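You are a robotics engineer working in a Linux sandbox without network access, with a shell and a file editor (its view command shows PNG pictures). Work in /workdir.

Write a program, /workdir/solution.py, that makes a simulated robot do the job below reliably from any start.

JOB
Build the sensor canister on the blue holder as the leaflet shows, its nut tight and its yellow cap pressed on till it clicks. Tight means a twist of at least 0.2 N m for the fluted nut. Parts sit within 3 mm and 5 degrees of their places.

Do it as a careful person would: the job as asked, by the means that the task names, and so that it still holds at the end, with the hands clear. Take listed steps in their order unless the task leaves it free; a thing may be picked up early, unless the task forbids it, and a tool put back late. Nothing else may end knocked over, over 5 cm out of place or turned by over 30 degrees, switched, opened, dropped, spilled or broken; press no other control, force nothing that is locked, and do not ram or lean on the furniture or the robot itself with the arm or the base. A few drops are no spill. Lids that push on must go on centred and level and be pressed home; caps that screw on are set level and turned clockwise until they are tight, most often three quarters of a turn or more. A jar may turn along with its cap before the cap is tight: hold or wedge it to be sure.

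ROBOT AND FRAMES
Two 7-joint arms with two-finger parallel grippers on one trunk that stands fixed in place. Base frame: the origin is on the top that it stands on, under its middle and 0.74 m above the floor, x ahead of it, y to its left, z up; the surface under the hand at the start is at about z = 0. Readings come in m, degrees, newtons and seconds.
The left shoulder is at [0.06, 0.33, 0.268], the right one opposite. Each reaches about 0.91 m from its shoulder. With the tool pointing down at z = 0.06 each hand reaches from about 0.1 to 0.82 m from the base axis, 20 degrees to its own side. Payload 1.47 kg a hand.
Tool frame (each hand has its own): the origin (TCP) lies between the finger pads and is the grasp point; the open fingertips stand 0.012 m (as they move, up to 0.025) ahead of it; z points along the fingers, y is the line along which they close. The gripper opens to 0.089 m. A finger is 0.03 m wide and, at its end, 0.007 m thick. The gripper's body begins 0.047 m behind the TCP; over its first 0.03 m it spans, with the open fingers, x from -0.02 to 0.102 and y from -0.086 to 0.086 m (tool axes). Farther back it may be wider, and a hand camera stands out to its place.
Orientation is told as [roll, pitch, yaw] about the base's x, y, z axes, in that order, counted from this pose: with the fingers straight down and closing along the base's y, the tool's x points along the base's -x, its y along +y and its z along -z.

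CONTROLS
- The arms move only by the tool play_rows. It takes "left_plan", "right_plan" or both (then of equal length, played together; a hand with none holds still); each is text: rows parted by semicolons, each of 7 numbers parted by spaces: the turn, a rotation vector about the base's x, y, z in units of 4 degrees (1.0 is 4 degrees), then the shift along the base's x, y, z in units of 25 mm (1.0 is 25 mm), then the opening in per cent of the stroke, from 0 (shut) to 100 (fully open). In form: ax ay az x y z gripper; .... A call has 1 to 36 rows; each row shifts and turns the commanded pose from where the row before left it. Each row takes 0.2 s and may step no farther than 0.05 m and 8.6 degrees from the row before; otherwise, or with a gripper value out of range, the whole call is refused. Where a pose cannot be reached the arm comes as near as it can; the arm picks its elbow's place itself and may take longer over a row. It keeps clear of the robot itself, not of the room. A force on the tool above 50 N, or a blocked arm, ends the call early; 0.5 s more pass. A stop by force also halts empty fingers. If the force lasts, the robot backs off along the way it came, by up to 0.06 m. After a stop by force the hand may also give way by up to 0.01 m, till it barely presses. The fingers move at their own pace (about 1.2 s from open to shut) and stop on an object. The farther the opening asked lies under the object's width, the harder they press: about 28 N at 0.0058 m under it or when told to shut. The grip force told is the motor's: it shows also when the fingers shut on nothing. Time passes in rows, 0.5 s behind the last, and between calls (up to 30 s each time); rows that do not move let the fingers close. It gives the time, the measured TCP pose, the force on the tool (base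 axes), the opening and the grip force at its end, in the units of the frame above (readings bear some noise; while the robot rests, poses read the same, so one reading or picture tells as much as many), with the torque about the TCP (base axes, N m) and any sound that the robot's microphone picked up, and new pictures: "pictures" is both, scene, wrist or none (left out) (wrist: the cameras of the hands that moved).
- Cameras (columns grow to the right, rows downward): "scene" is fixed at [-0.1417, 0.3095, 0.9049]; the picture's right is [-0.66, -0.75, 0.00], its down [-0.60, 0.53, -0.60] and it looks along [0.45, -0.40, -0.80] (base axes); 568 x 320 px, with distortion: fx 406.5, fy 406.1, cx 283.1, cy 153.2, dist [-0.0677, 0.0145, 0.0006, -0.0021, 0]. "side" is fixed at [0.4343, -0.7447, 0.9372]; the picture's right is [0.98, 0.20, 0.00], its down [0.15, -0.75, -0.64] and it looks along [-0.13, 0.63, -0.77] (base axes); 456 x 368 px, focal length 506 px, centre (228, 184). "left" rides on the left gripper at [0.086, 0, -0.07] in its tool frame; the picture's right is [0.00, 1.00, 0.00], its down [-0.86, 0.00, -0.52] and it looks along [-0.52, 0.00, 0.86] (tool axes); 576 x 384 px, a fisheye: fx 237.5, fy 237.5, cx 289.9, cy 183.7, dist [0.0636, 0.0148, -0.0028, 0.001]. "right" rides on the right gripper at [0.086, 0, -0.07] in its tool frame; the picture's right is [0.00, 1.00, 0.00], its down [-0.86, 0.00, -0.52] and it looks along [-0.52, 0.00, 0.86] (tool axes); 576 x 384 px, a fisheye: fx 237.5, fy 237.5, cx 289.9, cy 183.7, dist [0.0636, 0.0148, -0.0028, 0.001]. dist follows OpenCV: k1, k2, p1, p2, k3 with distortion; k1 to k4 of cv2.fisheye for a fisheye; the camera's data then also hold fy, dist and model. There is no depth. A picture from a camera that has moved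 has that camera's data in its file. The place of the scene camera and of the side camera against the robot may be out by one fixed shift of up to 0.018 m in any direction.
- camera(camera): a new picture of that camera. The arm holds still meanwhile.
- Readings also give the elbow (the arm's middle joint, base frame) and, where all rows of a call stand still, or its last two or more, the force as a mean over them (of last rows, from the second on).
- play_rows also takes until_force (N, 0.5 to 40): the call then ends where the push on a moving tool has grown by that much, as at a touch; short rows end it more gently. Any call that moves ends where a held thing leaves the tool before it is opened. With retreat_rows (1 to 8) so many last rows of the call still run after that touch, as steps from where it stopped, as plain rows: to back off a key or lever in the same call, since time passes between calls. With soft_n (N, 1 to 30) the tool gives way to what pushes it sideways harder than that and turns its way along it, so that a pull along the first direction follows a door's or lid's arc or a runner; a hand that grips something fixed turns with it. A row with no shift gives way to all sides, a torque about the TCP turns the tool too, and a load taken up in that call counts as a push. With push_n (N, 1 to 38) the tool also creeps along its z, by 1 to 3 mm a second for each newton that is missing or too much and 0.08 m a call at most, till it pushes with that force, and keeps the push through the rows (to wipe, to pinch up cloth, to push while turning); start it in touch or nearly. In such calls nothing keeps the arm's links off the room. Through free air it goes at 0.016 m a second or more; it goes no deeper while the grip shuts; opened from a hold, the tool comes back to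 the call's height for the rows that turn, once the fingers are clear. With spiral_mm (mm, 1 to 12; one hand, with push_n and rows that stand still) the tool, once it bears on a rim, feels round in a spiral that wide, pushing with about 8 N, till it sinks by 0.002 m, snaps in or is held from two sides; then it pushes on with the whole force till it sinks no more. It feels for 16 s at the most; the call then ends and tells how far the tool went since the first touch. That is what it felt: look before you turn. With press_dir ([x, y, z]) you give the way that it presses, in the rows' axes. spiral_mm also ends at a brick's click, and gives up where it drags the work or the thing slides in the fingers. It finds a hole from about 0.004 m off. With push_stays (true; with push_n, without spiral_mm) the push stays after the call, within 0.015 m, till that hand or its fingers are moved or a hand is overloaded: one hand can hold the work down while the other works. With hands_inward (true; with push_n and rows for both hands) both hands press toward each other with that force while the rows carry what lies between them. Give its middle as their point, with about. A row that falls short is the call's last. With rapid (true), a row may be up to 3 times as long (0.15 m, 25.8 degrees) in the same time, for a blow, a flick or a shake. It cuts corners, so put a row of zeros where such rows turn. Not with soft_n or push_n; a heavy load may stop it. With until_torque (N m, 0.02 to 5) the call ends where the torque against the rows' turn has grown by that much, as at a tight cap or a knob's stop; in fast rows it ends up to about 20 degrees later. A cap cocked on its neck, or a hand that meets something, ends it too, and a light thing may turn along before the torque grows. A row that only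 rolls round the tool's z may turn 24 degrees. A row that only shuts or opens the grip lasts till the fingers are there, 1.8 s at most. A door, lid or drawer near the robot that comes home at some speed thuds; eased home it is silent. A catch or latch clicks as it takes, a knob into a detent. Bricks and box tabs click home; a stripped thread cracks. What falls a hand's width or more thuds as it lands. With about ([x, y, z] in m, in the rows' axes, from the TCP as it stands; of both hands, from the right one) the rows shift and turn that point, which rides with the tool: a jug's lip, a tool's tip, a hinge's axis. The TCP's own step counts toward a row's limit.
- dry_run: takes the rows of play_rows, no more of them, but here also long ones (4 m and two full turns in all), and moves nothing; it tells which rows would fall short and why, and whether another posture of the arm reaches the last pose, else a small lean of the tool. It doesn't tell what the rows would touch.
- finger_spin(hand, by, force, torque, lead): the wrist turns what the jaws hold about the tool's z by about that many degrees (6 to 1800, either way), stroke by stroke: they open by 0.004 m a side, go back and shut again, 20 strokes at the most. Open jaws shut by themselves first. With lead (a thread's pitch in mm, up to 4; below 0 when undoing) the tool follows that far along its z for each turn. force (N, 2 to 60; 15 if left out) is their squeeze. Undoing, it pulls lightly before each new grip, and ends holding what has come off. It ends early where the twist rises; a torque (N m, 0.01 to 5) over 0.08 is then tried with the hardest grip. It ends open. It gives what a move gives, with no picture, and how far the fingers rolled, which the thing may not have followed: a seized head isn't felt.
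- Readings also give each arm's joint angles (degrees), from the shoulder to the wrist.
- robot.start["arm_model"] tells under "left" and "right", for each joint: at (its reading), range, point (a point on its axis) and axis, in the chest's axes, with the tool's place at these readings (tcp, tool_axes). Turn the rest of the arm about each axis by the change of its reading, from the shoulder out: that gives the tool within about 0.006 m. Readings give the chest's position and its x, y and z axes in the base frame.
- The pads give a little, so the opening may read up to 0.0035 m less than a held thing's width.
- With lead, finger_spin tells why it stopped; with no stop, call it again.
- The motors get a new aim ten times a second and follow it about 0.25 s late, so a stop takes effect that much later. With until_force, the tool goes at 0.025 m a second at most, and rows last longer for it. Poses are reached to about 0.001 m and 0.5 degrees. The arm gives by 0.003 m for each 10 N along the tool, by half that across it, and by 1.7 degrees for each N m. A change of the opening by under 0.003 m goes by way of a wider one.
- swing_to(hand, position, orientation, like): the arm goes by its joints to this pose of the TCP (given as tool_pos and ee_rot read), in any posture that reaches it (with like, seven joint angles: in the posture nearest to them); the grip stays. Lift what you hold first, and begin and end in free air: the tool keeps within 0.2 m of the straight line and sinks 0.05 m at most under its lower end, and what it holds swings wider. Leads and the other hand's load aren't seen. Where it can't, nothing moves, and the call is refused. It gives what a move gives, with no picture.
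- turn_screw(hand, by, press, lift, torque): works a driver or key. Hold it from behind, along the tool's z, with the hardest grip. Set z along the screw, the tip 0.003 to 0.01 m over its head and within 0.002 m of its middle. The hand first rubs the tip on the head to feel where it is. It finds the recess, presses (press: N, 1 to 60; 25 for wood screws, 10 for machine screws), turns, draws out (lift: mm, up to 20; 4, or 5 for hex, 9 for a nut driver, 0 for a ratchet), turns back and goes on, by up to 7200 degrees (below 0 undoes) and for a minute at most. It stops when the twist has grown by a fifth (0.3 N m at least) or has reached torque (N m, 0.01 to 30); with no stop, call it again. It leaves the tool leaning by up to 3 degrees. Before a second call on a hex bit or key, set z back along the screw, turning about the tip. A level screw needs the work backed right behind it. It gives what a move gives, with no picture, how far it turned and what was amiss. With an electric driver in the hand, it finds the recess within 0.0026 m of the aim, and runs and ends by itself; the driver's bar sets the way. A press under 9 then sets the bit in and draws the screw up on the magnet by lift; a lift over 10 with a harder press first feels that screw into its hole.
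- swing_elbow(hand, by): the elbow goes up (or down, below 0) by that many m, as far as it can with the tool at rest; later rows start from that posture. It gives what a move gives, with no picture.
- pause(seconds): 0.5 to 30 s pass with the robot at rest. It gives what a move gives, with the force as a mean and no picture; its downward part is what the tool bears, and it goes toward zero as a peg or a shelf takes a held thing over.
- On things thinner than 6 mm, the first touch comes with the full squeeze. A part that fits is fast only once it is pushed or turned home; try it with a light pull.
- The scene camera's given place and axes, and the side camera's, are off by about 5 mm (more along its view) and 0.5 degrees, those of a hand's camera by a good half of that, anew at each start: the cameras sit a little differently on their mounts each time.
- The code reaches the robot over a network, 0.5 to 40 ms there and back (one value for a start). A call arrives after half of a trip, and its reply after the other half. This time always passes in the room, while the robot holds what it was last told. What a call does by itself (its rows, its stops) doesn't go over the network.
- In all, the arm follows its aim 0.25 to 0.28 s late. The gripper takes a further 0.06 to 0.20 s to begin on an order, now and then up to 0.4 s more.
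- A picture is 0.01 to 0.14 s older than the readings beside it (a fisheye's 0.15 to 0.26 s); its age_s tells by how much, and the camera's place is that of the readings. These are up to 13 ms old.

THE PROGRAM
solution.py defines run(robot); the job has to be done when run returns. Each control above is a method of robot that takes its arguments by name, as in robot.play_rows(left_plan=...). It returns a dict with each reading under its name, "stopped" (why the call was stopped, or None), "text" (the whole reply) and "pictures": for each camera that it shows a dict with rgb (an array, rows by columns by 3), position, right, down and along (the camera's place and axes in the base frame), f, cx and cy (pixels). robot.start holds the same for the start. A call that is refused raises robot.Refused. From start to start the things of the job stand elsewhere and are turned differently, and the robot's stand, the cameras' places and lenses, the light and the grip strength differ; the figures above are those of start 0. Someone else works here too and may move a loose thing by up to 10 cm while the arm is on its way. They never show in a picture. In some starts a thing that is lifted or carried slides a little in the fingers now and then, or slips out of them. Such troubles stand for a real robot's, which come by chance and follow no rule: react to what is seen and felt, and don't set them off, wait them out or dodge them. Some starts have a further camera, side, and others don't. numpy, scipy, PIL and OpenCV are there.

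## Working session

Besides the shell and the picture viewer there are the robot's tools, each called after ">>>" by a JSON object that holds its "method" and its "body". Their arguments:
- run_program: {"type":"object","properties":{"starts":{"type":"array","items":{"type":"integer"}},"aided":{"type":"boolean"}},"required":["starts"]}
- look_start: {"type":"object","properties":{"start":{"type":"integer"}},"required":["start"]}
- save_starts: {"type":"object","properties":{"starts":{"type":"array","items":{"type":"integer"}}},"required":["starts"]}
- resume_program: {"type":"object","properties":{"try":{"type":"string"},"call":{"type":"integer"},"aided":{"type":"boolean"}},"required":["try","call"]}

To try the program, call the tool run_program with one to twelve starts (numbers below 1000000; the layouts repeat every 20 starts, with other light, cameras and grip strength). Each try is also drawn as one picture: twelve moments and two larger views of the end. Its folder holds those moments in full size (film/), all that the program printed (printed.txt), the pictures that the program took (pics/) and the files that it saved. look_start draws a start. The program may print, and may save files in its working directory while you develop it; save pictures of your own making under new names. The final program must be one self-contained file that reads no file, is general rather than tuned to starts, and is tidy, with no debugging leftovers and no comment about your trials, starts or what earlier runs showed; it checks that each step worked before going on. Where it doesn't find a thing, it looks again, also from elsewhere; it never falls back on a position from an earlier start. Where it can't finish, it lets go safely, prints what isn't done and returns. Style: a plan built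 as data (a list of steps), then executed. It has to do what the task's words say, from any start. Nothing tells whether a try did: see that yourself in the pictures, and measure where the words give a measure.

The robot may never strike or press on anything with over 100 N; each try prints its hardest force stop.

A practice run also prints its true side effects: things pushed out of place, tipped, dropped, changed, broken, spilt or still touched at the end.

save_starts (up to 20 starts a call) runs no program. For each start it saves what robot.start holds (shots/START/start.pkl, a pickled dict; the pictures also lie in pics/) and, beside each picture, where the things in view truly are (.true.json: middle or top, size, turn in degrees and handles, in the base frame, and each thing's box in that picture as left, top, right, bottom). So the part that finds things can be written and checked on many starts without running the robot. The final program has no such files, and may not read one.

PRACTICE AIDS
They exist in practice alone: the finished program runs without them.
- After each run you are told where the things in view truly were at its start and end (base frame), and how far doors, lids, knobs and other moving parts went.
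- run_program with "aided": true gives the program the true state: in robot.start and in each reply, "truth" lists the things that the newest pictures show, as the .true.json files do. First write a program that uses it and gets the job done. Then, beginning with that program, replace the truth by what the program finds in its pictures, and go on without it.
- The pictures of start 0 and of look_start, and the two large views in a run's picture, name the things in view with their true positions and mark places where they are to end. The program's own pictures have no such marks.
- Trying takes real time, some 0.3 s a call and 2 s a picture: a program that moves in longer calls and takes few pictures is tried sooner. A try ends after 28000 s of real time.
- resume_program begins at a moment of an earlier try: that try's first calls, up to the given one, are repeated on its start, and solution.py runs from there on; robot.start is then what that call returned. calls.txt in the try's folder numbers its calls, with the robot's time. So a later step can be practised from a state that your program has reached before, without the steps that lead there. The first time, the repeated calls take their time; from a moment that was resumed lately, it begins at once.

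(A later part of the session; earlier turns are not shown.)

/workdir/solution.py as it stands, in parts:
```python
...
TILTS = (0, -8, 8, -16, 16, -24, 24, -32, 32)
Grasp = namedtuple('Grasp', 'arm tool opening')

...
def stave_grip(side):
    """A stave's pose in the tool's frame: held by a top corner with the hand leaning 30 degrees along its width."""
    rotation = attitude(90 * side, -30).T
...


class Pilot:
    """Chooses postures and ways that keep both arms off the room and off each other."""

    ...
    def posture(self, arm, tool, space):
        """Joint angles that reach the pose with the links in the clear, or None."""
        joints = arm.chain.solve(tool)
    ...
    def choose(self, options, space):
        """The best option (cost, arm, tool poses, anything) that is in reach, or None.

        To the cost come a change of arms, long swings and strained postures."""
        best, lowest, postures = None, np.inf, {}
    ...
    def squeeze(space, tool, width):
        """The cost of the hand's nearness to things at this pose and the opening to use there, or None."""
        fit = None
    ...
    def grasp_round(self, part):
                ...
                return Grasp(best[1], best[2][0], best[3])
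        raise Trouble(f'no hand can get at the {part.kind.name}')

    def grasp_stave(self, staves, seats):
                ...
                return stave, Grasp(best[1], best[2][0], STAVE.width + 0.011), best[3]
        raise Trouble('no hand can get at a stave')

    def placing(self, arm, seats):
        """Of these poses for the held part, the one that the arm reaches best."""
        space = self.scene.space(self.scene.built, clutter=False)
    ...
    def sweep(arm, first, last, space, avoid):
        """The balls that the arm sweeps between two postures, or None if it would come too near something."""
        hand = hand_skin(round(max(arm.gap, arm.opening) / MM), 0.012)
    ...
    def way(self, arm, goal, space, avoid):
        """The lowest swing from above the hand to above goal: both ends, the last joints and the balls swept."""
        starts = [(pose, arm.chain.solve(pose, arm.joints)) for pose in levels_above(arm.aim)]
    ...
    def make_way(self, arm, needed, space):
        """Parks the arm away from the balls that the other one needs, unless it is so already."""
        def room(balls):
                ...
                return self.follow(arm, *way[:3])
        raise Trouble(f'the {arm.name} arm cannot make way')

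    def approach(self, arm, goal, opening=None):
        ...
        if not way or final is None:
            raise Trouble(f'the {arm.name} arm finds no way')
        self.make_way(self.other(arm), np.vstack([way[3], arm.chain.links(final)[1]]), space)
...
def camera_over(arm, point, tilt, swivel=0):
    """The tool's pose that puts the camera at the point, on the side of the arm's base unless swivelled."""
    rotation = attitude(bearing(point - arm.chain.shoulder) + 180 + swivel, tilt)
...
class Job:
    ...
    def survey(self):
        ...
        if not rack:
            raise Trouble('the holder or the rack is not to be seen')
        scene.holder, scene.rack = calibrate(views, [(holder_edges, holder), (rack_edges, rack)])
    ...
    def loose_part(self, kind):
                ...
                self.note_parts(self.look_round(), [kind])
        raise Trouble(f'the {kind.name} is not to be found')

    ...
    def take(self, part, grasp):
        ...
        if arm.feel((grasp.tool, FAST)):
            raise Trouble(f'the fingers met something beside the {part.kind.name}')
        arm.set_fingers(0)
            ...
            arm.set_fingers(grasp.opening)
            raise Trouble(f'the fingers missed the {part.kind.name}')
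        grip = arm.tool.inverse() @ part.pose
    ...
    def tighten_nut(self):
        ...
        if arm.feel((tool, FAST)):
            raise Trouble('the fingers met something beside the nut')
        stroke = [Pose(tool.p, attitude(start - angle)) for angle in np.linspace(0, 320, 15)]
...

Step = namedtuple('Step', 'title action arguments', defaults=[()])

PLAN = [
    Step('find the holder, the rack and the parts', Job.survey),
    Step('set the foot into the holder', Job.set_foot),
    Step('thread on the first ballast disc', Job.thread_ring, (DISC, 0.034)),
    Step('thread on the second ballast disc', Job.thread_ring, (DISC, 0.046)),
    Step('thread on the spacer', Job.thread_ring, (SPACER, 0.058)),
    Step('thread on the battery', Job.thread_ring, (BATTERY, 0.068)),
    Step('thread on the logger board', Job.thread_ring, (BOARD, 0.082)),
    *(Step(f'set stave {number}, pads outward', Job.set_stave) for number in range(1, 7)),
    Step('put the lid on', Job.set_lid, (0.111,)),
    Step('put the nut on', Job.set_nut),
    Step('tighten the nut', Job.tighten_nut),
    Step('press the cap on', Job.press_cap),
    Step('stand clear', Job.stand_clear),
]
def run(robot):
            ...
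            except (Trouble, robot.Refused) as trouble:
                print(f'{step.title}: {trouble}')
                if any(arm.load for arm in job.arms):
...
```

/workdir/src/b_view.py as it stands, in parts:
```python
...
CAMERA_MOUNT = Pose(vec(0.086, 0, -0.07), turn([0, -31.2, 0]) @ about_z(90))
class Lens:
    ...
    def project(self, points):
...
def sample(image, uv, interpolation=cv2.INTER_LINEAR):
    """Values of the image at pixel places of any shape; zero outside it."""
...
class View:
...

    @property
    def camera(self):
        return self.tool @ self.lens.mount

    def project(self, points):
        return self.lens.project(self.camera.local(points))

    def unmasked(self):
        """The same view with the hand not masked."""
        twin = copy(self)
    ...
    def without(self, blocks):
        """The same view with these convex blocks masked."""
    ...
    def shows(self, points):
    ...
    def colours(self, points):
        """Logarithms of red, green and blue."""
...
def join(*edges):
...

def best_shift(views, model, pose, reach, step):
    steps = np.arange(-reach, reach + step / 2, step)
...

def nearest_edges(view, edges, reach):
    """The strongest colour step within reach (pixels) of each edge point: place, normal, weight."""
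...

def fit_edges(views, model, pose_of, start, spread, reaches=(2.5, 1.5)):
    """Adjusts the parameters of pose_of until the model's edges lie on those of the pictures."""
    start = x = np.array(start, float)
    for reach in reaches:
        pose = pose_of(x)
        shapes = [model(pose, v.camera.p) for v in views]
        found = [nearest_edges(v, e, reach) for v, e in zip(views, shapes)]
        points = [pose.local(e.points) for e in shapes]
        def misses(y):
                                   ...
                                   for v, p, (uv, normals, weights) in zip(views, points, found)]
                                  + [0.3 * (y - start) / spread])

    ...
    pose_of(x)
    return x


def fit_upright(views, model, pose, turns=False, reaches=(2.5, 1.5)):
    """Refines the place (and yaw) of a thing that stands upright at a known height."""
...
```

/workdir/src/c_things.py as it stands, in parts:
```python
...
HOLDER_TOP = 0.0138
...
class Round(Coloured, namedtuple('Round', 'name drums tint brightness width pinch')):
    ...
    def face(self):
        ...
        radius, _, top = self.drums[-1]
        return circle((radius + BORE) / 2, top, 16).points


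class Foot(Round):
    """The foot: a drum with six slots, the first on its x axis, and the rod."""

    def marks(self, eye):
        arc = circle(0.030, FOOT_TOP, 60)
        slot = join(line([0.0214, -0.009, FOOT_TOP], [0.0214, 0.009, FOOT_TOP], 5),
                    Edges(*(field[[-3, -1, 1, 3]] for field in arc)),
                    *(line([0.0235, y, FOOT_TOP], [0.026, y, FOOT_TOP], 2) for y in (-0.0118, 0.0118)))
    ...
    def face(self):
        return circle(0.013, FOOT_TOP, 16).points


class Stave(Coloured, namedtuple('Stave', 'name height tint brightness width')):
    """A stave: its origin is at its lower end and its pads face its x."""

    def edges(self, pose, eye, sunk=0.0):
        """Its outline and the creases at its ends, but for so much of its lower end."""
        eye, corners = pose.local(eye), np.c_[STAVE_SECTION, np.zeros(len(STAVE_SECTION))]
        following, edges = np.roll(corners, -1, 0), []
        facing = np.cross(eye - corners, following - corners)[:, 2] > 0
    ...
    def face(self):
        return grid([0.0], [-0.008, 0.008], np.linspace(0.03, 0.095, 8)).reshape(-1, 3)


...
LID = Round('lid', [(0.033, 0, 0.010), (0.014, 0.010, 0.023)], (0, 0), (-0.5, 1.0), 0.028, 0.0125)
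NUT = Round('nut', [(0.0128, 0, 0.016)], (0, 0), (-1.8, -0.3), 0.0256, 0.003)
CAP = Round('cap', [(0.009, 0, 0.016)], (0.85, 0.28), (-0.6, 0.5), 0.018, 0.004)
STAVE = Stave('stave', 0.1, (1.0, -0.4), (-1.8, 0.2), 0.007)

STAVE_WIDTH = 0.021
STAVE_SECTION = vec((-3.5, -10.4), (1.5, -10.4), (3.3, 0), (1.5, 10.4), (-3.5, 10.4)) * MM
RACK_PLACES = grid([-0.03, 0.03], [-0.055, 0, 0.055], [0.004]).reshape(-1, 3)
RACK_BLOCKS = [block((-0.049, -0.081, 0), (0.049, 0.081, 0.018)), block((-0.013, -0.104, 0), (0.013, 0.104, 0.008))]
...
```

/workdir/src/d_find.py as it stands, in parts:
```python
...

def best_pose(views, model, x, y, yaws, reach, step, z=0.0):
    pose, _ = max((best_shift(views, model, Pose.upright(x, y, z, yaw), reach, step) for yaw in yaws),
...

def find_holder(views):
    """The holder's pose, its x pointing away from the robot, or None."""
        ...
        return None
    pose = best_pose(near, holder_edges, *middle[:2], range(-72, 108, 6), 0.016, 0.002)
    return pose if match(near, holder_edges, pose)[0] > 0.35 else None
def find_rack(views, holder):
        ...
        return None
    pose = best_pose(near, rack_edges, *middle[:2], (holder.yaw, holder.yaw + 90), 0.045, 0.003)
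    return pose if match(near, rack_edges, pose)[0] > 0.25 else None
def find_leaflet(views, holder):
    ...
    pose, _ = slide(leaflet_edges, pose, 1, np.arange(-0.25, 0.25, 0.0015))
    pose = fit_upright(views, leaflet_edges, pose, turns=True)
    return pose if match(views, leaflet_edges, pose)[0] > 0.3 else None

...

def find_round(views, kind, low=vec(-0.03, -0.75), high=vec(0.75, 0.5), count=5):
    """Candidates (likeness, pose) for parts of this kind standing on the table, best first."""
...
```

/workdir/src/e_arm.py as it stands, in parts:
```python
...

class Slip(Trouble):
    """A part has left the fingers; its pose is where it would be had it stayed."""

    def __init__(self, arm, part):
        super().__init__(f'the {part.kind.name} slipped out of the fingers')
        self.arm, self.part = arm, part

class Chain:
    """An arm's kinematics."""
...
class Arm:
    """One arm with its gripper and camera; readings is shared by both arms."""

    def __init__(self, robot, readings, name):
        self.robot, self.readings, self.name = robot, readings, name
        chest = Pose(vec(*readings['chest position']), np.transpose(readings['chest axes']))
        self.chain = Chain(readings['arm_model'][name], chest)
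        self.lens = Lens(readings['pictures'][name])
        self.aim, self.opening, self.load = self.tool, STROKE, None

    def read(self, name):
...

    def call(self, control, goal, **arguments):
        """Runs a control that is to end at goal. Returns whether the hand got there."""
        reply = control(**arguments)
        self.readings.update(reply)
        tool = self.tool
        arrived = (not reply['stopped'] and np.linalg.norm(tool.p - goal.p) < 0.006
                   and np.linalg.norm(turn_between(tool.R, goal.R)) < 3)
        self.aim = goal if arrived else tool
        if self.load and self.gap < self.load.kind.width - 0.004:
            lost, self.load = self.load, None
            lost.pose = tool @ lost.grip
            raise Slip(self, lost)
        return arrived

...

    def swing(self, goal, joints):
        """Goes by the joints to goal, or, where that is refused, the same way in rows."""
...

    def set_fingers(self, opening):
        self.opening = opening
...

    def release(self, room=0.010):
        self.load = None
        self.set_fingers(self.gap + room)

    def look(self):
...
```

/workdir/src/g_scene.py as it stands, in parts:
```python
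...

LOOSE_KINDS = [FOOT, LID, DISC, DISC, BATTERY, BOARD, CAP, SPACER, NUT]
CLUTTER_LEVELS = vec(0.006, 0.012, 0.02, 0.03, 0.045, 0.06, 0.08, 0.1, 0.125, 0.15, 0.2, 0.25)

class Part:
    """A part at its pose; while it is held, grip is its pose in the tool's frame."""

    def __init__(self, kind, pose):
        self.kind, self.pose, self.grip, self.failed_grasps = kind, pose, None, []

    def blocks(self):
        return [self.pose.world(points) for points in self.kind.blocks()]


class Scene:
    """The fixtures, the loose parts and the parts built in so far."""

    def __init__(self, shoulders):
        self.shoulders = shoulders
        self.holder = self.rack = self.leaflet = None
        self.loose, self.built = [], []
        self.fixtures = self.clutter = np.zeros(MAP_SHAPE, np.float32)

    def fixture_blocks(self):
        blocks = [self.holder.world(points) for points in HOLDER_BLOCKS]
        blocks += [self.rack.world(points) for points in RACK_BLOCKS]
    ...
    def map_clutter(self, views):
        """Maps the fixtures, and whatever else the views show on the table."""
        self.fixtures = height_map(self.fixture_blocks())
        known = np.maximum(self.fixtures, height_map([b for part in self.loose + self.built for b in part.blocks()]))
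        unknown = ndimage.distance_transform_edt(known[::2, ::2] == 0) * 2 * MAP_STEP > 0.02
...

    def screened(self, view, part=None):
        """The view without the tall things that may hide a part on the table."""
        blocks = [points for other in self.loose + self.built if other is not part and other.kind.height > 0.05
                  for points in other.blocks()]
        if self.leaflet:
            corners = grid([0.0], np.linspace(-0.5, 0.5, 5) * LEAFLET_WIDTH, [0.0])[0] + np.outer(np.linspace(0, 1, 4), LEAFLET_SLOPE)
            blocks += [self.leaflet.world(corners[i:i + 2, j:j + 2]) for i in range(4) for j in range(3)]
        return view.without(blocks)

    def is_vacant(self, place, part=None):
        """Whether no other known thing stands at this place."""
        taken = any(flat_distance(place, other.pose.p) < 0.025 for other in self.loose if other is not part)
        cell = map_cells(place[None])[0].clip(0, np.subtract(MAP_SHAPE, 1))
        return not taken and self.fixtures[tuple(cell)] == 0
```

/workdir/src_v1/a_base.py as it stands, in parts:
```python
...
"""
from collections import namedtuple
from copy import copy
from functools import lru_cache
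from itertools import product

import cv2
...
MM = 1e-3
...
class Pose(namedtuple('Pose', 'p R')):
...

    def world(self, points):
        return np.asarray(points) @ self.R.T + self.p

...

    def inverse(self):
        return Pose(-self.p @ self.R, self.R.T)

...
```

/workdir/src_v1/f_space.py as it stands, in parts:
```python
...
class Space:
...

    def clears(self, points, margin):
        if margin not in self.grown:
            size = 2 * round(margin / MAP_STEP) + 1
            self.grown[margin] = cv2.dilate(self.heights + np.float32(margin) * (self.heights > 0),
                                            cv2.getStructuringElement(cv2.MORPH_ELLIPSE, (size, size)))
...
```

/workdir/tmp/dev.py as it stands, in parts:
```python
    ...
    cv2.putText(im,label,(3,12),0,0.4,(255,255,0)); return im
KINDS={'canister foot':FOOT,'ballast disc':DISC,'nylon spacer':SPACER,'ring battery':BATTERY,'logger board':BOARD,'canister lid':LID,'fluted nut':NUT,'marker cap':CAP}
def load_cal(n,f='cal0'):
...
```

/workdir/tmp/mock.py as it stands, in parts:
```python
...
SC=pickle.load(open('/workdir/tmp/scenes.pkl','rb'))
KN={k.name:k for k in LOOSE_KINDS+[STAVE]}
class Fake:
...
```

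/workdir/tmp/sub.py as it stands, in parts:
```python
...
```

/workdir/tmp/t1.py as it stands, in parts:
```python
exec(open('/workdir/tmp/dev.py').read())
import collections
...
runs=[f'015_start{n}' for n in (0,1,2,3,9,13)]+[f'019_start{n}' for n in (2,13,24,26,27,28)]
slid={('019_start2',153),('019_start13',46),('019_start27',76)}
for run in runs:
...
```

View /workdir/tmp/v.png

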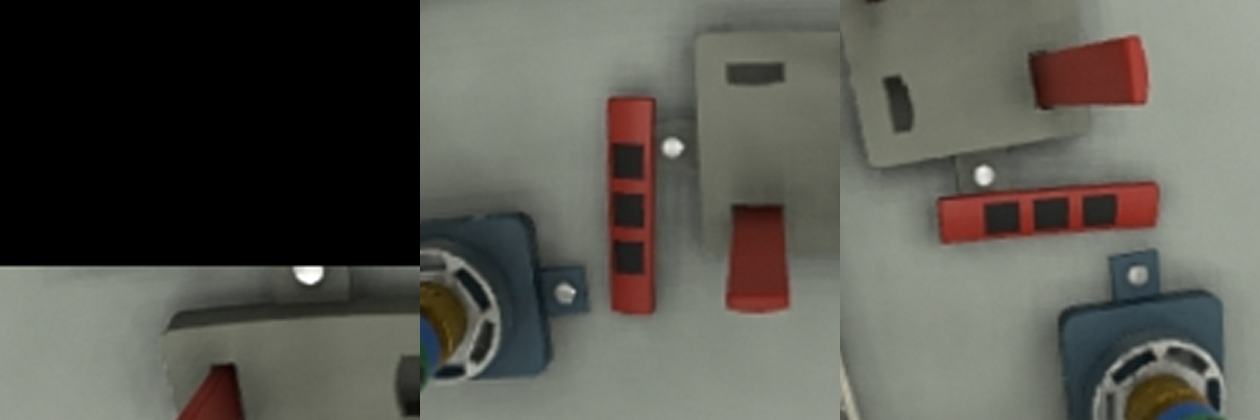

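```bash
cd /workdir; cat > tmp/t.py <<'E'
exec(open('/workdir/tmp/dev.py').read())
SE={'ballast disc':None}
def part_score(v,kind,pose,others):
    w=v.without([])
    ed=(lambda p,e:kind.edges(p,e,0.016)) if kind is STAVE else kind.edges
    p,sc=best_shift([w],ed,pose,0.001,0.0005)
    return sc,colour_votes([w],pose.world(kind.face()),kind.has_colour).mean()*1.5
ims=[]
for run in ('019_start24','019_start28','019_start2','019_start13'):
    print(run); ks=idx(run,'leave'); V=[lv(run,k) for k in ks]
    for i,(k,v) in enumerate(zip(ks,V)):
        b=v.built[-1]
        s=part_score(v,b.kind,b.pose,v.built[:-1]); s0=part_score(V[i-1],b.kind,b.pose,[]) if i else (0,0)
        up=part_score(v,b.kind,b.pose.shifted(UP*0.006),[])
        t=min(v.T,key=lambda t:np.linalg.norm(b.pose.world(UP*b.kind.height/2)-t['centre']))
        print(k,b.kind.name.ljust(13),'there %.2f %.2f  absent %.2f %.2f  6 higher %.2f'%(*s,*s0,up[0]),'tilt',t['tilt'],t['foot_top_z'])
        if run[-2:]=='24': ims.append(crop(v,b.pose.world(UP*b.kind.height/2),b.kind.edges(b.pose,v.camera.p),half=70,scale=1.8))
show(ims,5)
E
python tmp/t.py
```

```text
019_start24
36 foot          there 0.73 1.00  absent 0.00 0.00  6 higher 0.66 tilt 0 [0.006, 0.163]
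52 ballast disc  there 0.53 0.81  absent 0.33 0.00  6 higher 0.37 tilt 0 [0.034, 0.046]
71 ballast disc  there 0.50 0.81  absent 0.23 0.81  6 higher 0.43 tilt 0 [0.046, 0.058]
85 spacer        there 0.61 0.87  absent 0.18 0.00  6 higher 0.56 tilt 0 [0.058, 0.068]
99 battery       there 0.50 0.94  absent 0.29 0.00  6 higher 0.25 tilt 0 [0.068, 0.082]
113 logger board  there 0.47 0.81  absent 0.16 0.00  6 higher 0.30 tilt 0 [0.082, 0.094]
130 stave         there 0.75 0.87  absent 0.34 0.00  6 higher 0.57 tilt 0 [0.018, 0.118]
146 stave         there 0.78 1.00  absent 0.26 0.00  6 higher 0.61 tilt 0 [0.018, 0.118]
162 stave         there 0.75 1.00  absent 0.10 0.00  6 higher 0.62 tilt 0 [0.018, 0.118]
178 stave         there 0.75 1.00  absent 0.13 0.00  6 higher 0.63 tilt 0 [0.018, 0.118]
198 stave         there 0.72 1.00  absent 0.18 0.44  6 higher 0.61 tilt 0 [0.018, 0.118]
214 stave         there 0.76 0.87  absent 0.27 0.00  6 higher 0.65 tilt 0 [0.018, 0.118]
229 lid           there 0.56 1.00  absent 0.01 0.12  6 higher 0.23 tilt 0 [0.111, 0.134]
243 nut           there 0.66 1.00  absent 0.04 0.12  6 higher 0.47 tilt 0 [0.141, 0.157]
315 cap           there 0.65 1.00  absent 0.01 0.00  6 higher 0.13 tilt 0 [0.155, 0.171]
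019_start28
36 foot          there 0.79 1.00  absent 0.00 0.00  6 higher 0.67 tilt 0 [0.006, 0.163]
50 ballast disc  there 0.56 0.87  absent 0.33 0.00  6 higher 0.41 tilt 0 [0.034, 0.046]
66 ballast disc  there 0.52 0.87  absent 0.25 0.87  6 higher 0.38 tilt 0 [0.046, 0.058]
80 spacer        there 0.60 0.81  absent 0.19 0.00  6 higher 0.40 tilt 0 [0.058, 0.068]
94 battery       there 0.53 0.94  absent 0.20 0.00  6 higher 0.39 tilt 0 [0.068, 0.082]
108 logger board  there 0.35 0.87  absent 0.23 0.00  6 higher 0.27 tilt 0 [0.082, 0.094]
129 stave         there 0.72 1.00  absent 0.15 0.00  6 higher 0.60 tilt 0 [0.018, 0.118]
145 stave         there 0.73 1.00  absent 0.07 0.00  6 higher 0.64 tilt 0 [0.018, 0.118]
161 stave         there 0.69 1.00  absent 0.13 0.00  6 higher 0.62 tilt 0 [0.018, 0.118]
181 stave         there 0.73 1.00  absent 0.17 0.00  6 higher 0.65 tilt 0 [0.018, 0.118]
201 stave         there 0.74 1.00  absent 0.22 0.44  6 higher 0.61 tilt 0 [0.018, 0.118]
217 stave         there 0.73 1.00  absent 0.18 0.00  6 higher 0.59 tilt 0 [0.018, 0.118]
232 lid           there 0.52 1.00  absent 0.05 0.19  6 higher 0.28 tilt 0 [0.111, 0.134]
246 nut           there 0.69 1.00  absent 0.03 0.00  6 higher 0.44 tilt 0 [0.141, 0.157]
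297 cap           there 0.74 0.94  absent 0.03 0.00  6 higher 0.19 tilt 0 [0.155, 0.171]
019_start2
36 foot          there 0.73 1.00  absent 0.00 0.00  6 higher 0.57 tilt 0 [0.006, 0.163]
50 ballast disc  there 0.52 0.81  absent 0.29 0.00  6 higher 0.40 tilt 0 [0.034, 0.046]
94 ballast disc  there 0.47 0.87  absent 0.28 0.81  6 higher 0.28 tilt 0 [0.046, 0.058]
108 spacer        there 0.47 0.87  absent 0.02 0.00  6 higher 0.26 tilt 0 [0.058, 0.068]
157 battery       there 0.53 0.94  absent 0.13 0.00  6 higher 0.40 tilt 0 [0.068, 0.082]
171 logger board  there 0.46 0.75  absent 0.24 0.00  6 higher 0.24 tilt 0 [0.082, 0.094]
188 stave         there 0.75 1.00  absent 0.10 0.00  6 higher 0.59 tilt 0 [0.018, 0.118]
206 stave         there 0.72 1.00  absent 0.27 0.00  6 higher 0.57 tilt 0 [0.018, 0.118]
222 stave         there 0.73 1.00  absent 0.24 0.31  6 higher 0.59 tilt 0 [0.018, 0.118]
238 stave         there 0.74 1.00  absent 0.24 0.31  6 higher 0.62 tilt 0 [0.018, 0.118]
019_start13
36 foot          there 0.74 1.00  absent 0.00 0.00  6 higher 0.67 tilt 0 [0.006, 0.163]
50 ballast disc  there 0.55 0.87  absent 0.29 0.00  6 higher 0.38 tilt 0 [0.034, 0.046]
64 ballast disc  there 0.55 0.87  absent 0.22 0.81  6 higher 0.24 tilt 0 [0.046, 0.058]
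80 spacer        there 0.63 0.87  absent 0.20 0.00  6 higher 0.62 tilt 0 [0.058, 0.068]
94 battery       there 0.50 1.00  absent 0.29 0.00  6 higher 0.23 tilt 0 [0.068, 0.082]
108 logger board  there 0.48 0.81  absent 0.22 0.00  6 higher 0.39 tilt 0 [0.082, 0.094]
125 stave         there 0.77 1.00  absent 0.33 0.00  6 higher 0.60 tilt 0 [0.018, 0.118]
141 stave         there 0.71 1.00  absent 0.16 0.00  6 higher 0.61 tilt 0 [0.018, 0.118]
157 stave         there 0.78 1.00  absent 0.11 0.00  6 higher 0.62 tilt 0 [0.018, 0.118]
173 stave         there 0.77 1.00  absent 0.21 0.31  6 higher 0.64 tilt 0 [0.018, 0.118]
189 stave         there 0.67 0.94  absent 0.17 0.00  6 higher 0.59 tilt 0 [0.018, 0.118]
206 lid           there 0.60 1.00  absent 0.06 0.44  6 higher 0.22 tilt 0 [0.111, 0.134]
221 nut           there 0.57 0.87  absent 0.03 0.12  6 higher 0.40 tilt 0 [0.141, 0.157]
283 cap           there 0.66 1.00  absent 0.03 0.00  6 higher 0.14 tilt 0 [0.155, 0.171]
```

View /workdir/tmp/v.png

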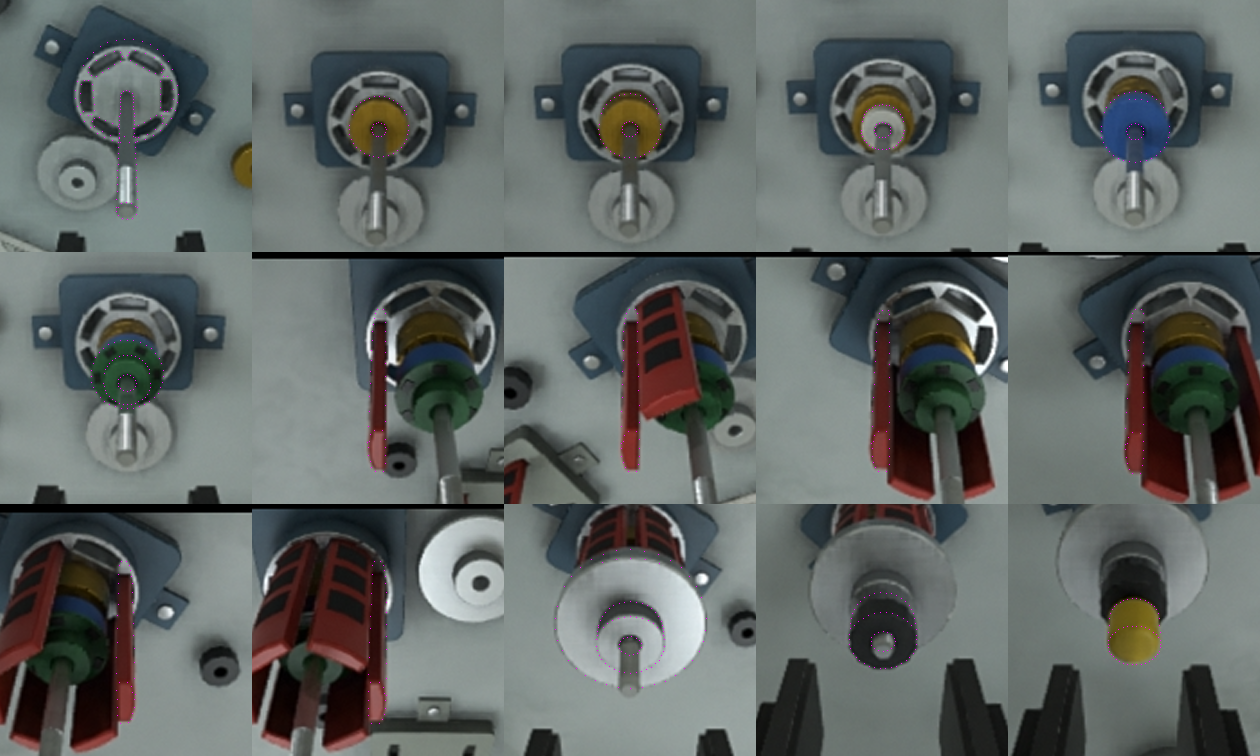

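```bash
cd /workdir; grep -n -m1 -B4 "finds no way" runs/019_start13/log.txt | sed -E 's/ w[0-9]+//' | cut -c1-230; echo; grep -A70 "== tighten" runs/019_start28/log.txt | sed -E 's/ w[0-9]+//; s/ J [-0-9 ]+/ /; s/tighten_nut\///' | cut -c1-200 | awk 'NR<8 || NR>26' | head -32; grep -h "heard" runs/019_*/log.txt | sed -E 's/.*heard/heard/' | sort | uniq -c; grep -h "spiral" runs/021_start4/log.txt | sed -E 's/.* J [-0-9 ]+//' | cut -c1-250 | sort | uniq -c | head
```

```text
228-#188 t344.4 r set_stave/leave/move p 281.9 -94.2 220.4 err -1.3 0.1 0.4 | -0.0 0.1 -0.0 F 0.2 0.4 0.8 Tz 0.05 gap 12.0 J 54 -7 4 126 -15 87 -28
229-#189 t345.2 r set_stave/leave p 282.2 -94.1 221.1 err -1.0 0.2 1.1 | -0.0 0.1 -0.0 F -0.1 0.4 -0.7 Tz 0.00 gap 12.0 J 54 -7 4 126 -15 87 -28
230-== set stave 6, pads outward cpu 42
231-#190 t347.3 l set_stave/approach p 480.2 329.3 299.7 err -0.0 -0.6 -0.3 | 0.0 0.1 -0.2 F -0.1 0.1 0.1 Tz -0.02 gap 17.6 J 1 -11 -1 117 -0 74 -0
232:!! Trouble('the left arm finds no way')

== tighten the nut cpu 40
#247 t430.8 r approach/follow/swing p 357.1 -49.7 219.7 err -0.3 0.4 -0.3 | 0.1 0.2 0.2 F 0.4 -0.6 0.9 Tz 0.02 gap 36.0 
#248 t432.4 r move p 357.3 -49.5 191.8 err -0.1 0.6 -0.7 | -0.1 -0.1 0.1 F 0.3 -0.5 -0.7 Tz -0.02 gap 34.2 
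#249 t434.0 r feel p 357.9 -50.3 166.3 err 0.5 -0.2 -1.2 | -0.1 -0.0 0.1 F -0.5 -0.1 -0.3 Tz 0.00 gap 34.2 
#250 t435.1 r set_fingers p 357.8 -50.3 166.2 err 0.4 -0.2 -1.3 | -0.2 -0.1 0.1 F 0.0 -0.2 -1.3 Tz -0.02 gap 25.6 
#251 t439.2 r tighten_nut p 357.7 -50.6 168.0 err 0.3 -0.5 0.5 | 0.1 0.3 -0.1 F -1.7 -0.1 0.5 Tz 0.02 gap 25.6 
#252 t440.9 r set_fingers p 357.5 -50.6 167.5 err 0.1 -0.5 0.0 | 0.1 0.2 -0.2 F 0.7 0.2 -1.4 Tz 0.00 gap 33.6 
#272 t493.8 r set_fingers p 358.0 -50.6 166.9 err 0.6 -0.5 -0.6 | 0.0 0.1 0.0 F -0.7 -0.1 -0.3 Tz -0.02 gap 33.5 
#273 t497.3 r tighten_nut p 357.3 -49.6 167.1 err -0.1 0.5 -0.4 | 0.0 0.0 0.1 F -0.5 -0.2 -0.1 Tz 0.02 gap 33.5 
#274 t498.4 r set_fingers p 357.3 -49.6 167.1 err -0.1 0.5 -0.4 | 0.1 0.0 0.1 F -0.2 0.6 -0.1 Tz 0.00 gap 25.5 
#275 t501.3 r tighten_nut p 356.6 -50.0 166.3 err -0.8 0.1 -1.2 | 0.1 0.0 83.6 F -0.3 -1.4 0.4 Tz -0.07 gap 25.5 stopped in row 12 (right hand): the torque grew by the amount asked; the commanded pose
#276 t502.2 r set_fingers p 356.5 -49.9 166.3 err -0.1 0.1 0.0 | 0.0 0.0 0.0 F -0.2 0.4 0.7 Tz -0.01 gap 33.6 
#277 t503.0 r move p 357.7 -50.2 167.3 err 0.3 -0.1 -0.2 | 0.1 -0.1 -0.0 F -0.2 -0.3 0.5 Tz -0.01 gap 33.6 
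#278 t505.5 r tighten_nut p 357.6 -50.8 167.6 err 0.2 -0.7 0.1 | -0.1 -0.1 -0.2 F 0.2 0.7 0.1 Tz 0.01 gap 33.6 
#279 t534.4 r tighten_nut p 357.8 -50.4 167.1 err 0.4 -0.3 -0.4 | -0.1 0.2 -1.3 F -0.6 0.4 0.4 Tz 0.01 gap 39.4 fingers rolled: 163.0 strokes: 4 stopped: the twist at the wrist rose to the torque aske
#280 t535.7 r set_fingers p 357.8 -50.4 167.1 err 0.0 0.0 0.0 | 0.0 0.0 0.0 F 0.3 0.0 -0.5 Tz 0.03 gap 37.6 
#281 t536.8 r move p 358.0 -50.0 220.9 err 0.2 0.4 0.9 | 0.1 -0.1 -0.1 F -0.5 0.4 -1.4 Tz 0.01 gap 37.6 
#282 t537.5 r tighten_nut p 357.8 -49.8 220.4 err 0.0 0.6 0.4 | 0.0 0.0 0.0 F 0.0 1.1 -0.2 Tz 0.00 gap 37.6 
== press the cap on cpu 40
#283 t540.6 r press_cap/bring_over_rod/fetch/approach/make_way/follow/swing p 293.2 -465.8 299.3 err -0.7 -0.8 -0.7 | 0.1 0.2 0.0 F -0.2 0.4 -1.1 Tz 0.02 gap 37.6 
#284 t543.7 l press_cap/bring_over_rod/fetch/approach/follow/swing p 213.4 -177.1 220.1 err 0.4 -0.0 0.1 | 0.0 0.0 0.2 F 0.0 0.2 0.1 Tz 0.03 gap 46.0 
#285 t545.6 l press_cap/bring_over_rod/fetch p 213.4 -177.2 220.2 err 0.4 -0.1 0.2 | 0.0 0.0 0.2 F -0.3 1.0 0.6 Tz 0.01 gap 32.0 
    likeness press_cap/bring_over_rod/fetch/sight 0.74
#286 t547.6 l press_cap/bring_over_rod/fetch/move p 211.9 -179.3 61.2 err -0.5 -0.5 0.0 | 0.0 0.0 0.2 F -0.2 0.2 0.5 Tz -0.03 gap 32.0 
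#287 t548.4 l press_cap/bring_over_rod/fetch p 211.9 -179.1 61.4 err -0.5 -0.3 0.2 | 0.0 0.0 0.2 F 0.4 -0.5 0.0 Tz 0.03 gap 32.0 
    likeness press_cap/bring_over_rod/fetch/sight 0.68
#288 t549.2 l press_cap/bring_over_rod/fetch/move p 211.9 -179.3 62.4 err -0.7 -1.1 1.2 | 0.0 0.0 0.2 F -1.1 -1.7 0.0 Tz -0.03 gap 32.0 
#289 t551.1 l press_cap/bring_over_rod/fetch/take/feel p 212.3 -177.7 29.3 err -0.3 0.5 0.1 | 0.0 0.0 0.2 F 0.7 0.7 -0.8 Tz 0.02 gap 32.0 
#290 t552.4 l press_cap/bring_over_rod/fetch/take/set_fingers p 213.2 -177.8 29.2 err 0.6 0.4 0.0 | 0.0 0.0 0.2 F 0.4 0.2 0.3 Tz -0.01 gap 17.9 
#291 t554.6 l press_cap/bring_over_rod/approach/follow/move p 211.9 -179.6 220.3 err -0.7 -1.4 0.3 | 0.0 0.0 0.2 F 0.2 0.0 0.5 Tz -0.03 gap 17.9 
#292 t556.5 l press_cap/bring_over_rod/approach/follow/swing p 357.7 -50.7 227.3 err 0.3 -0.9 0.1 | -0.1 -0.0 0.2 F 0.7 0.1 0.3 Tz 0.01 gap 17.9 
#293 t558.0 l press_cap/bring_over_rod p 357.8 -49.5 227.1 err 0.4 0.3 -0.1 | -0.1 -0.0 0.2 F -0.1 0.5 0.8 Tz 0.01 gap 17.9 
      1 heard: snap stopped in row 28 (left hand): the force on the tool changed by as much as was asked; the commanded pose now lies on the row's line, as far along as the tool got
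      1 heard: snap stopped in row 28 (right hand): the force on the tool changed by as much as was asked; the commanded pose now lies on the row's line, as far along as the tool got
      1 heard: snap stops so far: 1, the hardest at 50 N stopped in row 25 (right hand): the force on the tool changed by as much as was asked; the commanded pose now lies on the row's line, as far along as the tool got
      1 heard: thud
     10 
      1 the left tool went since the first touch: [-0.0002, 0.0004, -0.0143] stopped in row 2 (left hand): it sank and bears again, or is held from two sides; the commanded pose is now the measured one
      1 the left tool went since the first touch: [-0.0005, 0.0012, -0.0484]
      1 the left tool went since the first touch: [-0.0006, 0.0008, -0.016] stopped in row 2 (left hand): it sank and bears again, or is held from two sides; the commanded pose is now the measured one
      1 the left tool went since the first touch: [-0.0007, -0.0002, -0.0159] stopped in row 2 (left hand): it sank and bears again, or is held from two sides; the commanded pose is now the measured one
      1 the left tool went since the first touch: [-0.0014, -0.0009, -0.014] stopped in row 2 (left hand): it sank and bears again, or is held from two sides; the commanded pose is now the measured one
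      1 the left tool went since the first touch: [0.0003, 0.0019, -0.0148] stopped in row 2 (left hand): it sank and bears again, or is held from two sides; the commanded pose is now the measured one
      1 the left tool went since the first touch: [0.0005, 0.0027, -0.0469]
```

```bash
cd /workdir; rm -rf src_v2a; cp -r src src_v2a; cat > tmp/e1.py <<'E'
exec(open('/workdir/tmp/sub.py').read())
sub('a_base.py',
 ("from collections import namedtuple\nfrom copy import copy\nfrom functools import lru_cache\nfrom itertools import product\n",
  "import re\nfrom collections import namedtuple\nfrom contextlib import contextmanager, suppress\nfrom copy import copy\nfrom functools import lru_cache\nfrom itertools import product\n"),
 ("""    def world(self, points):
""","""    @property
    def lean(self):
        return np.degrees(np.arccos(np.clip(self.R[2, 2], -1, 1)))

    def world(self, points):
"""),
 ("""    def inverse(self):
""","""    def turned(self, rotvec, pivot):
        rotation = turn(rotvec)
        return Pose(pivot + rotation @ (self.p - pivot), rotation @ self.R)

    def inverse(self):
"""))
between('b_view.py','def best_shift','def nearest_edges','''def best_shift(views, model, pose, reach, step, heights=(0.0,)):
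    steps = np.arange(-reach, reach + step / 2, step)
    shifts = grid(steps, steps, heights).reshape(-1, 3)
    scores = match(views, model, pose, shifts)
    return pose.shifted(shifts[scores.argmax()]), scores.max()


''')
between('b_view.py','def fit_upright',None,'''def best_pose(views, model, pose, yaws, reach, step):
    """Shifts and turns the pose over the table to where the model fits best."""
    pose, _ = max((best_shift(views, model, pose.turned(UP * yaw, pose.p), reach, step) for yaw in yaws),
                  key=lambda trial: trial[1])

    def pose_of(x):
        return pose.turned(UP * x[2], pose.p).shifted(vec(x[0], x[1], 0) * MM)
    return pose_of(fit_edges(views, model, pose_of, vec(5, 5, 5)))


def fit_freely(views, model, pose, pivot):
    """Refines all six freedoms of the pose."""
    def pose_of(x):
        return pose.turned(x[3:], pivot).shifted(x[:3] * MM)
    return pose_of(fit_edges(views, model, pose_of, vec(5, 5, 5, 10, 10, 10), (4, 2.5, 1.5)))
''')
sub('b_view.py',("def fit_edges(views, model, pose_of, start, spread, reaches=(2.5, 1.5)):","def fit_edges(views, model, pose_of, spread, reaches=(2.5, 1.5)):"),
 ('"""Adjusts the parameters of pose_of until','"""Adjusts the parameters of pose_of, from zero, until'),
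 ("    start = x = np.array(start, float)\n","    x = np.zeros(len(spread))\n"),("0.3 * (y - start) / spread","0.3 * y / spread"),
 ("    pose_of(x)\n    return x\n","    return x\n"))

sub('c_things.py',
 ('''        return circle((radius + BORE) / 2, top, 16).points
''','''        return circle((radius + BORE) / 2, top, 16).points

    @property
    def middle(self):
        return UP * self.height / 2

    def rests(self, lump):
        """Orientations in which the part may have come to rest as this lump of points."""
        return [np.eye(3)] + [about_z(yaw) @ turn([0, lean, 0]) for lean in (20, 90) for yaw in range(0, 360, 15)]
'''),
 ('''        return circle(0.013, FOOT_TOP, 16).points
''','''        return circle(0.013, FOOT_TOP, 16).points

    @property
    def middle(self):
        return UP * 0.018

    def rests(self, lump):
        return ([about_z(yaw) for yaw in range(0, 60, 10)]
                + [about_z(yaw) @ turn([0, lean, 0]) for lean in (15, 103) for yaw in range(0, 360, 6)])
'''),
 ("'name height tint brightness width'","'name height tint brightness width pinch'"),
 ('''        return grid([0.0], [-0.008, 0.008], np.linspace(0.03, 0.095, 8)).reshape(-1, 3)
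''','''        return grid([0.0], [-0.005, 0, 0.005], [0.087, 0.091, 0.095]).reshape(-1, 3)

    @property
    def middle(self):
        return UP * self.height / 2

    def rests(self, lump):
        axis = np.linalg.svd(lump - lump.mean(0), full_matrices=False)[2][0]
        axis *= np.copysign(1, axis[2])
        lying = about_z(bearing(axis)) @ turn([0, np.degrees(np.arccos(axis[2])), 0])
        return [lying @ about_z(roll) for roll in range(0, 360, 15)]
'''),
 ("(1.0, -0.4), (-1.8, 0.2), 0.007)","(1.0, -0.4), (-1.8, 0.2), 0.007, 0.076)"),
 ("(-1.8, -0.3), 0.0256, 0.003)","(-1.8, -0.3), 0.0256, 0.002)"),
 ("(0.85, 0.28), (-0.6, 0.5), 0.018, 0.004)","(0.85, 0.28), (-0.9, 0.5), 0.018, 0.002)"),
 ("STAVE_WIDTH = 0.021\n","STAVE_WIDTH = 0.021\nSTAVE_PADS = grid([0.0], [-0.002, 0.002], [0.028, 0.05, 0.072]).reshape(-1, 3)\n"))

between('d_find.py','def best_pose','def find_holder','')
sub('d_find.py',
 ("best_pose(near, holder_edges, *middle[:2], range","best_pose(near, holder_edges, Pose.upright(*middle[:2]), range"),
 ("best_pose(near, rack_edges, *middle[:2], (holder.yaw, holder.yaw + 90), 0.045, 0.003)","best_pose(near, rack_edges, Pose.upright(*middle[:2], 0, holder.yaw), (0, 90), 0.045, 0.003)"),
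 ("    pose = fit_upright(views, leaflet_edges, pose, turns=True)\n","    pose = best_pose(views, leaflet_edges, pose, [0], 0, 1)\n"))
between('d_find.py','def find_round',None,'''def presence(view, kind, pose):
    """A rating that passes 0.45 where a part is at the pose expected for it, even in the hand's shadow."""
    return match([view], kind.edges, pose)[0] + 0.3 * colour_votes([view], pose.world(kind.face()), kind.has_colour).mean()


def find_standing(views, kind, low, high):
    """Candidates (likeness, pose) for round parts of this kind that stand on the table between two corners."""
    found = []
    for pose in round_spots(views, kind, low, high, 5):
        near = best_views(views, pose.p + UP * kind.drums[0][2], 4)
        if near:
            pose = best_pose(near, kind.edges, pose, range(0, 60, 5) if kind is FOOT else [0], 0.003, 0.001)
            found.append((likeness(near, kind, pose), pose))
    return found


def coloured_lumps(views, kind, low, high, count):
    """Points of the largest lumps that the views agree to be of the kind's colour."""
    step = max(0.003, (high - low).max() / 250)
    points = grid(*(np.arange(a, b, step) for a, b in zip([*low, step], [*high, 0.11])))
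    solid, seen = np.ones(points.shape[:3], bool), np.zeros(points.shape[:3], int)
    for view in views:
        coloured = kind.has_colour(np.log(view.image)) & (bare_table(view) == 0)
        verdict = sample(view.open * np.uint8(2 - coloured), view.project(points[solid]), cv2.INTER_NEAREST)
        seen[solid] += verdict == 1
        solid[solid] = verdict < 2
    solid &= seen >= 2
    labels = ndimage.label(ndimage.binary_dilation(solid, iterations=3))[0] * solid
    sizes = np.bincount(labels.ravel())[1:]
    return [points[labels == index + 1] for index in np.argsort(-sizes)[:count] if sizes[index] > 15]


def pads_in_front(views, pose):
    """Whether a stave at this pose has its dark pads on the side of its x."""
    frontal = np.array([unit(pose.local(view.camera.p) - STAVE.middle)[0] for view in views])
    dark = np.array([1 - STAVE.has_colour(view.colours(pose.world(STAVE_PADS))).mean() for view in views])
    return (dark - 0.5) @ frontal ** 3 > 0


def find_fallen(views, kind, low, high):
    """Candidates (likeness, pose) for parts of this kind that rest in any way between two corners."""
    found = []
    for lump in coloured_lumps(views, kind, low, high, 5):
        near = best_views(views, lump.mean(0), 3)
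        poses = [Pose(lump.mean(0) - rotation @ kind.middle, rotation) for rotation in kind.rests(lump)]
        trials = [best_shift(near, kind.edges, pose, 0.006, 0.002, np.arange(-0.012, 0.0061, 0.002)) for pose in poses]
        for pose, _ in sorted(trials, key=lambda trial: -trial[1])[:4]:
            pose = fit_freely(near, kind.edges, pose, pose.world(kind.middle))
            if kind is STAVE and not pads_in_front(near, pose):
                pose = fit_freely(near, kind.edges, pose @ Pose.upright(0, 0, 0, 180), pose.world(kind.middle))
            found.append((likeness(near, kind, pose), pose))
    return found
''')

between('e_arm.py','class Slip','class Chain','''class Slip(Trouble):
    """A part has left the fingers."""


''')
sub('e_arm.py',
 ('''    """One arm with its gripper and camera; readings is shared by both arms."""

    def __init__(self, robot, readings, name):
        self.robot, self.readings, self.name = robot, readings, name
''','''    """One arm with its gripper and camera; the readings and the sounds heard are shared by both arms."""

    def __init__(self, robot, readings, sounds, name):
        self.robot, self.readings, self.sounds, self.name = robot, readings, sounds, name
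'''),
 ("        self.aim, self.opening, self.load = self.tool, STROKE, None\n","        self.aim, self.opening, self.load, self.load_width = self.tool, STROKE, None, 0.0\n"),
 ('''    def call(self, control''','''    @property
    def load_pose(self):
        return self.tool @ self.load.grip

    def placing(self, pose, lift=0.0):
        """The tool's pose that puts the held part at this pose, lifted by so much."""
        return pose.shifted(UP * lift) @ self.load.grip.inverse()

    def call(self, control'''),
 ("        self.readings.update(reply)\n","        self.readings.update(reply)\n        self.sounds += re.findall('heard: (.*)', reply['text'])\n"),
 ('''        if self.load and self.gap < self.load.kind.width - 0.004:
            lost, self.load = self.load, None
            lost.pose = tool @ lost.grip
            raise Slip(self, lost)
''','''        if self.load and (self.gap < self.load_width - 0.003 or 'left the tool' in (reply['stopped'] or '')):
            part = self.load
            part.lost_at = self.load_pose.world(part.kind.middle)
            self.release()
            raise Slip(f'the {part.kind.name} slipped out of the fingers')
'''),
 ('''    def swing(self''','''    def feel_round(self):
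        """Bears down and feels round in a spiral till the held part sinks into an opening."""
        self.play([self.aim] * 2, push_n=3, spiral_mm=6, press_dir=[0, 0, -1])
        self.aim = Pose(self.tool.p, self.aim.R)

    def swing(self'''),
 ('''    def release(self, room=0.010):
        self.load = None
        self.set_fingers(self.gap + room)
''','''    def hold(self, part):
        """Notes that the shut fingers hold the part, which they have drawn to their middle."""
        grip = self.tool.inverse() @ part.pose
        part.grip = grip.shifted(-grip.world(UP * part.kind.pinch) * (0, 1, 0))
        self.load, self.load_width = part, self.gap

    def release(self, room=0.010):
        self.load.grip = self.load = None
        self.set_fingers(self.load_width + room)
'''))
sub('f_space.py',("self.heights + np.float32(margin) * (self.heights > 0)","self.heights + np.float32(margin - 0.003) * (self.heights > 0)"),
 ("    def clears(self, points, margin):\n",'    def clears(self, points, margin):\n        """Whether the points keep the margin beside things, and 3 mm less above them."""\n'))

between('g_scene.py','class Part','class Scene','''class Part:
    """A part and its last known pose. While it is held, grip is its pose in the tool's frame;
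    once it is not where it should be, lost_at tells where to look for it."""

    def __init__(self, kind, pose, racked=False):
        self.kind, self.pose, self.racked = kind, pose, racked
        self.grip, self.lost_at, self.tried = None, None, []

    @property
    def middle(self):
        return self.pose.world(self.kind.middle)

    def blocks(self):
        return [] if self.grip else [self.pose.world(points) for points in self.kind.blocks()]


''')
between('g_scene.py','    def screened',None,'''    def screened(self, view, part=None):
        """The view without the tall things that may hide a part on the table."""
        blocks = [points for other in self.loose + self.built
                  if other is not part and other.kind.height > 0.05 and other.lost_at is None for points in other.blocks()]
        if self.leaflet:
            corners = grid([0.0], np.linspace(-0.5, 0.5, 5) * LEAFLET_WIDTH, [0.0])[0] + np.outer(np.linspace(0, 1, 4), LEAFLET_SLOPE)
            blocks += [self.leaflet.world(corners[i:i + 2, j:j + 2]) for i in range(4) for j in range(3)]
        return view.without(blocks)

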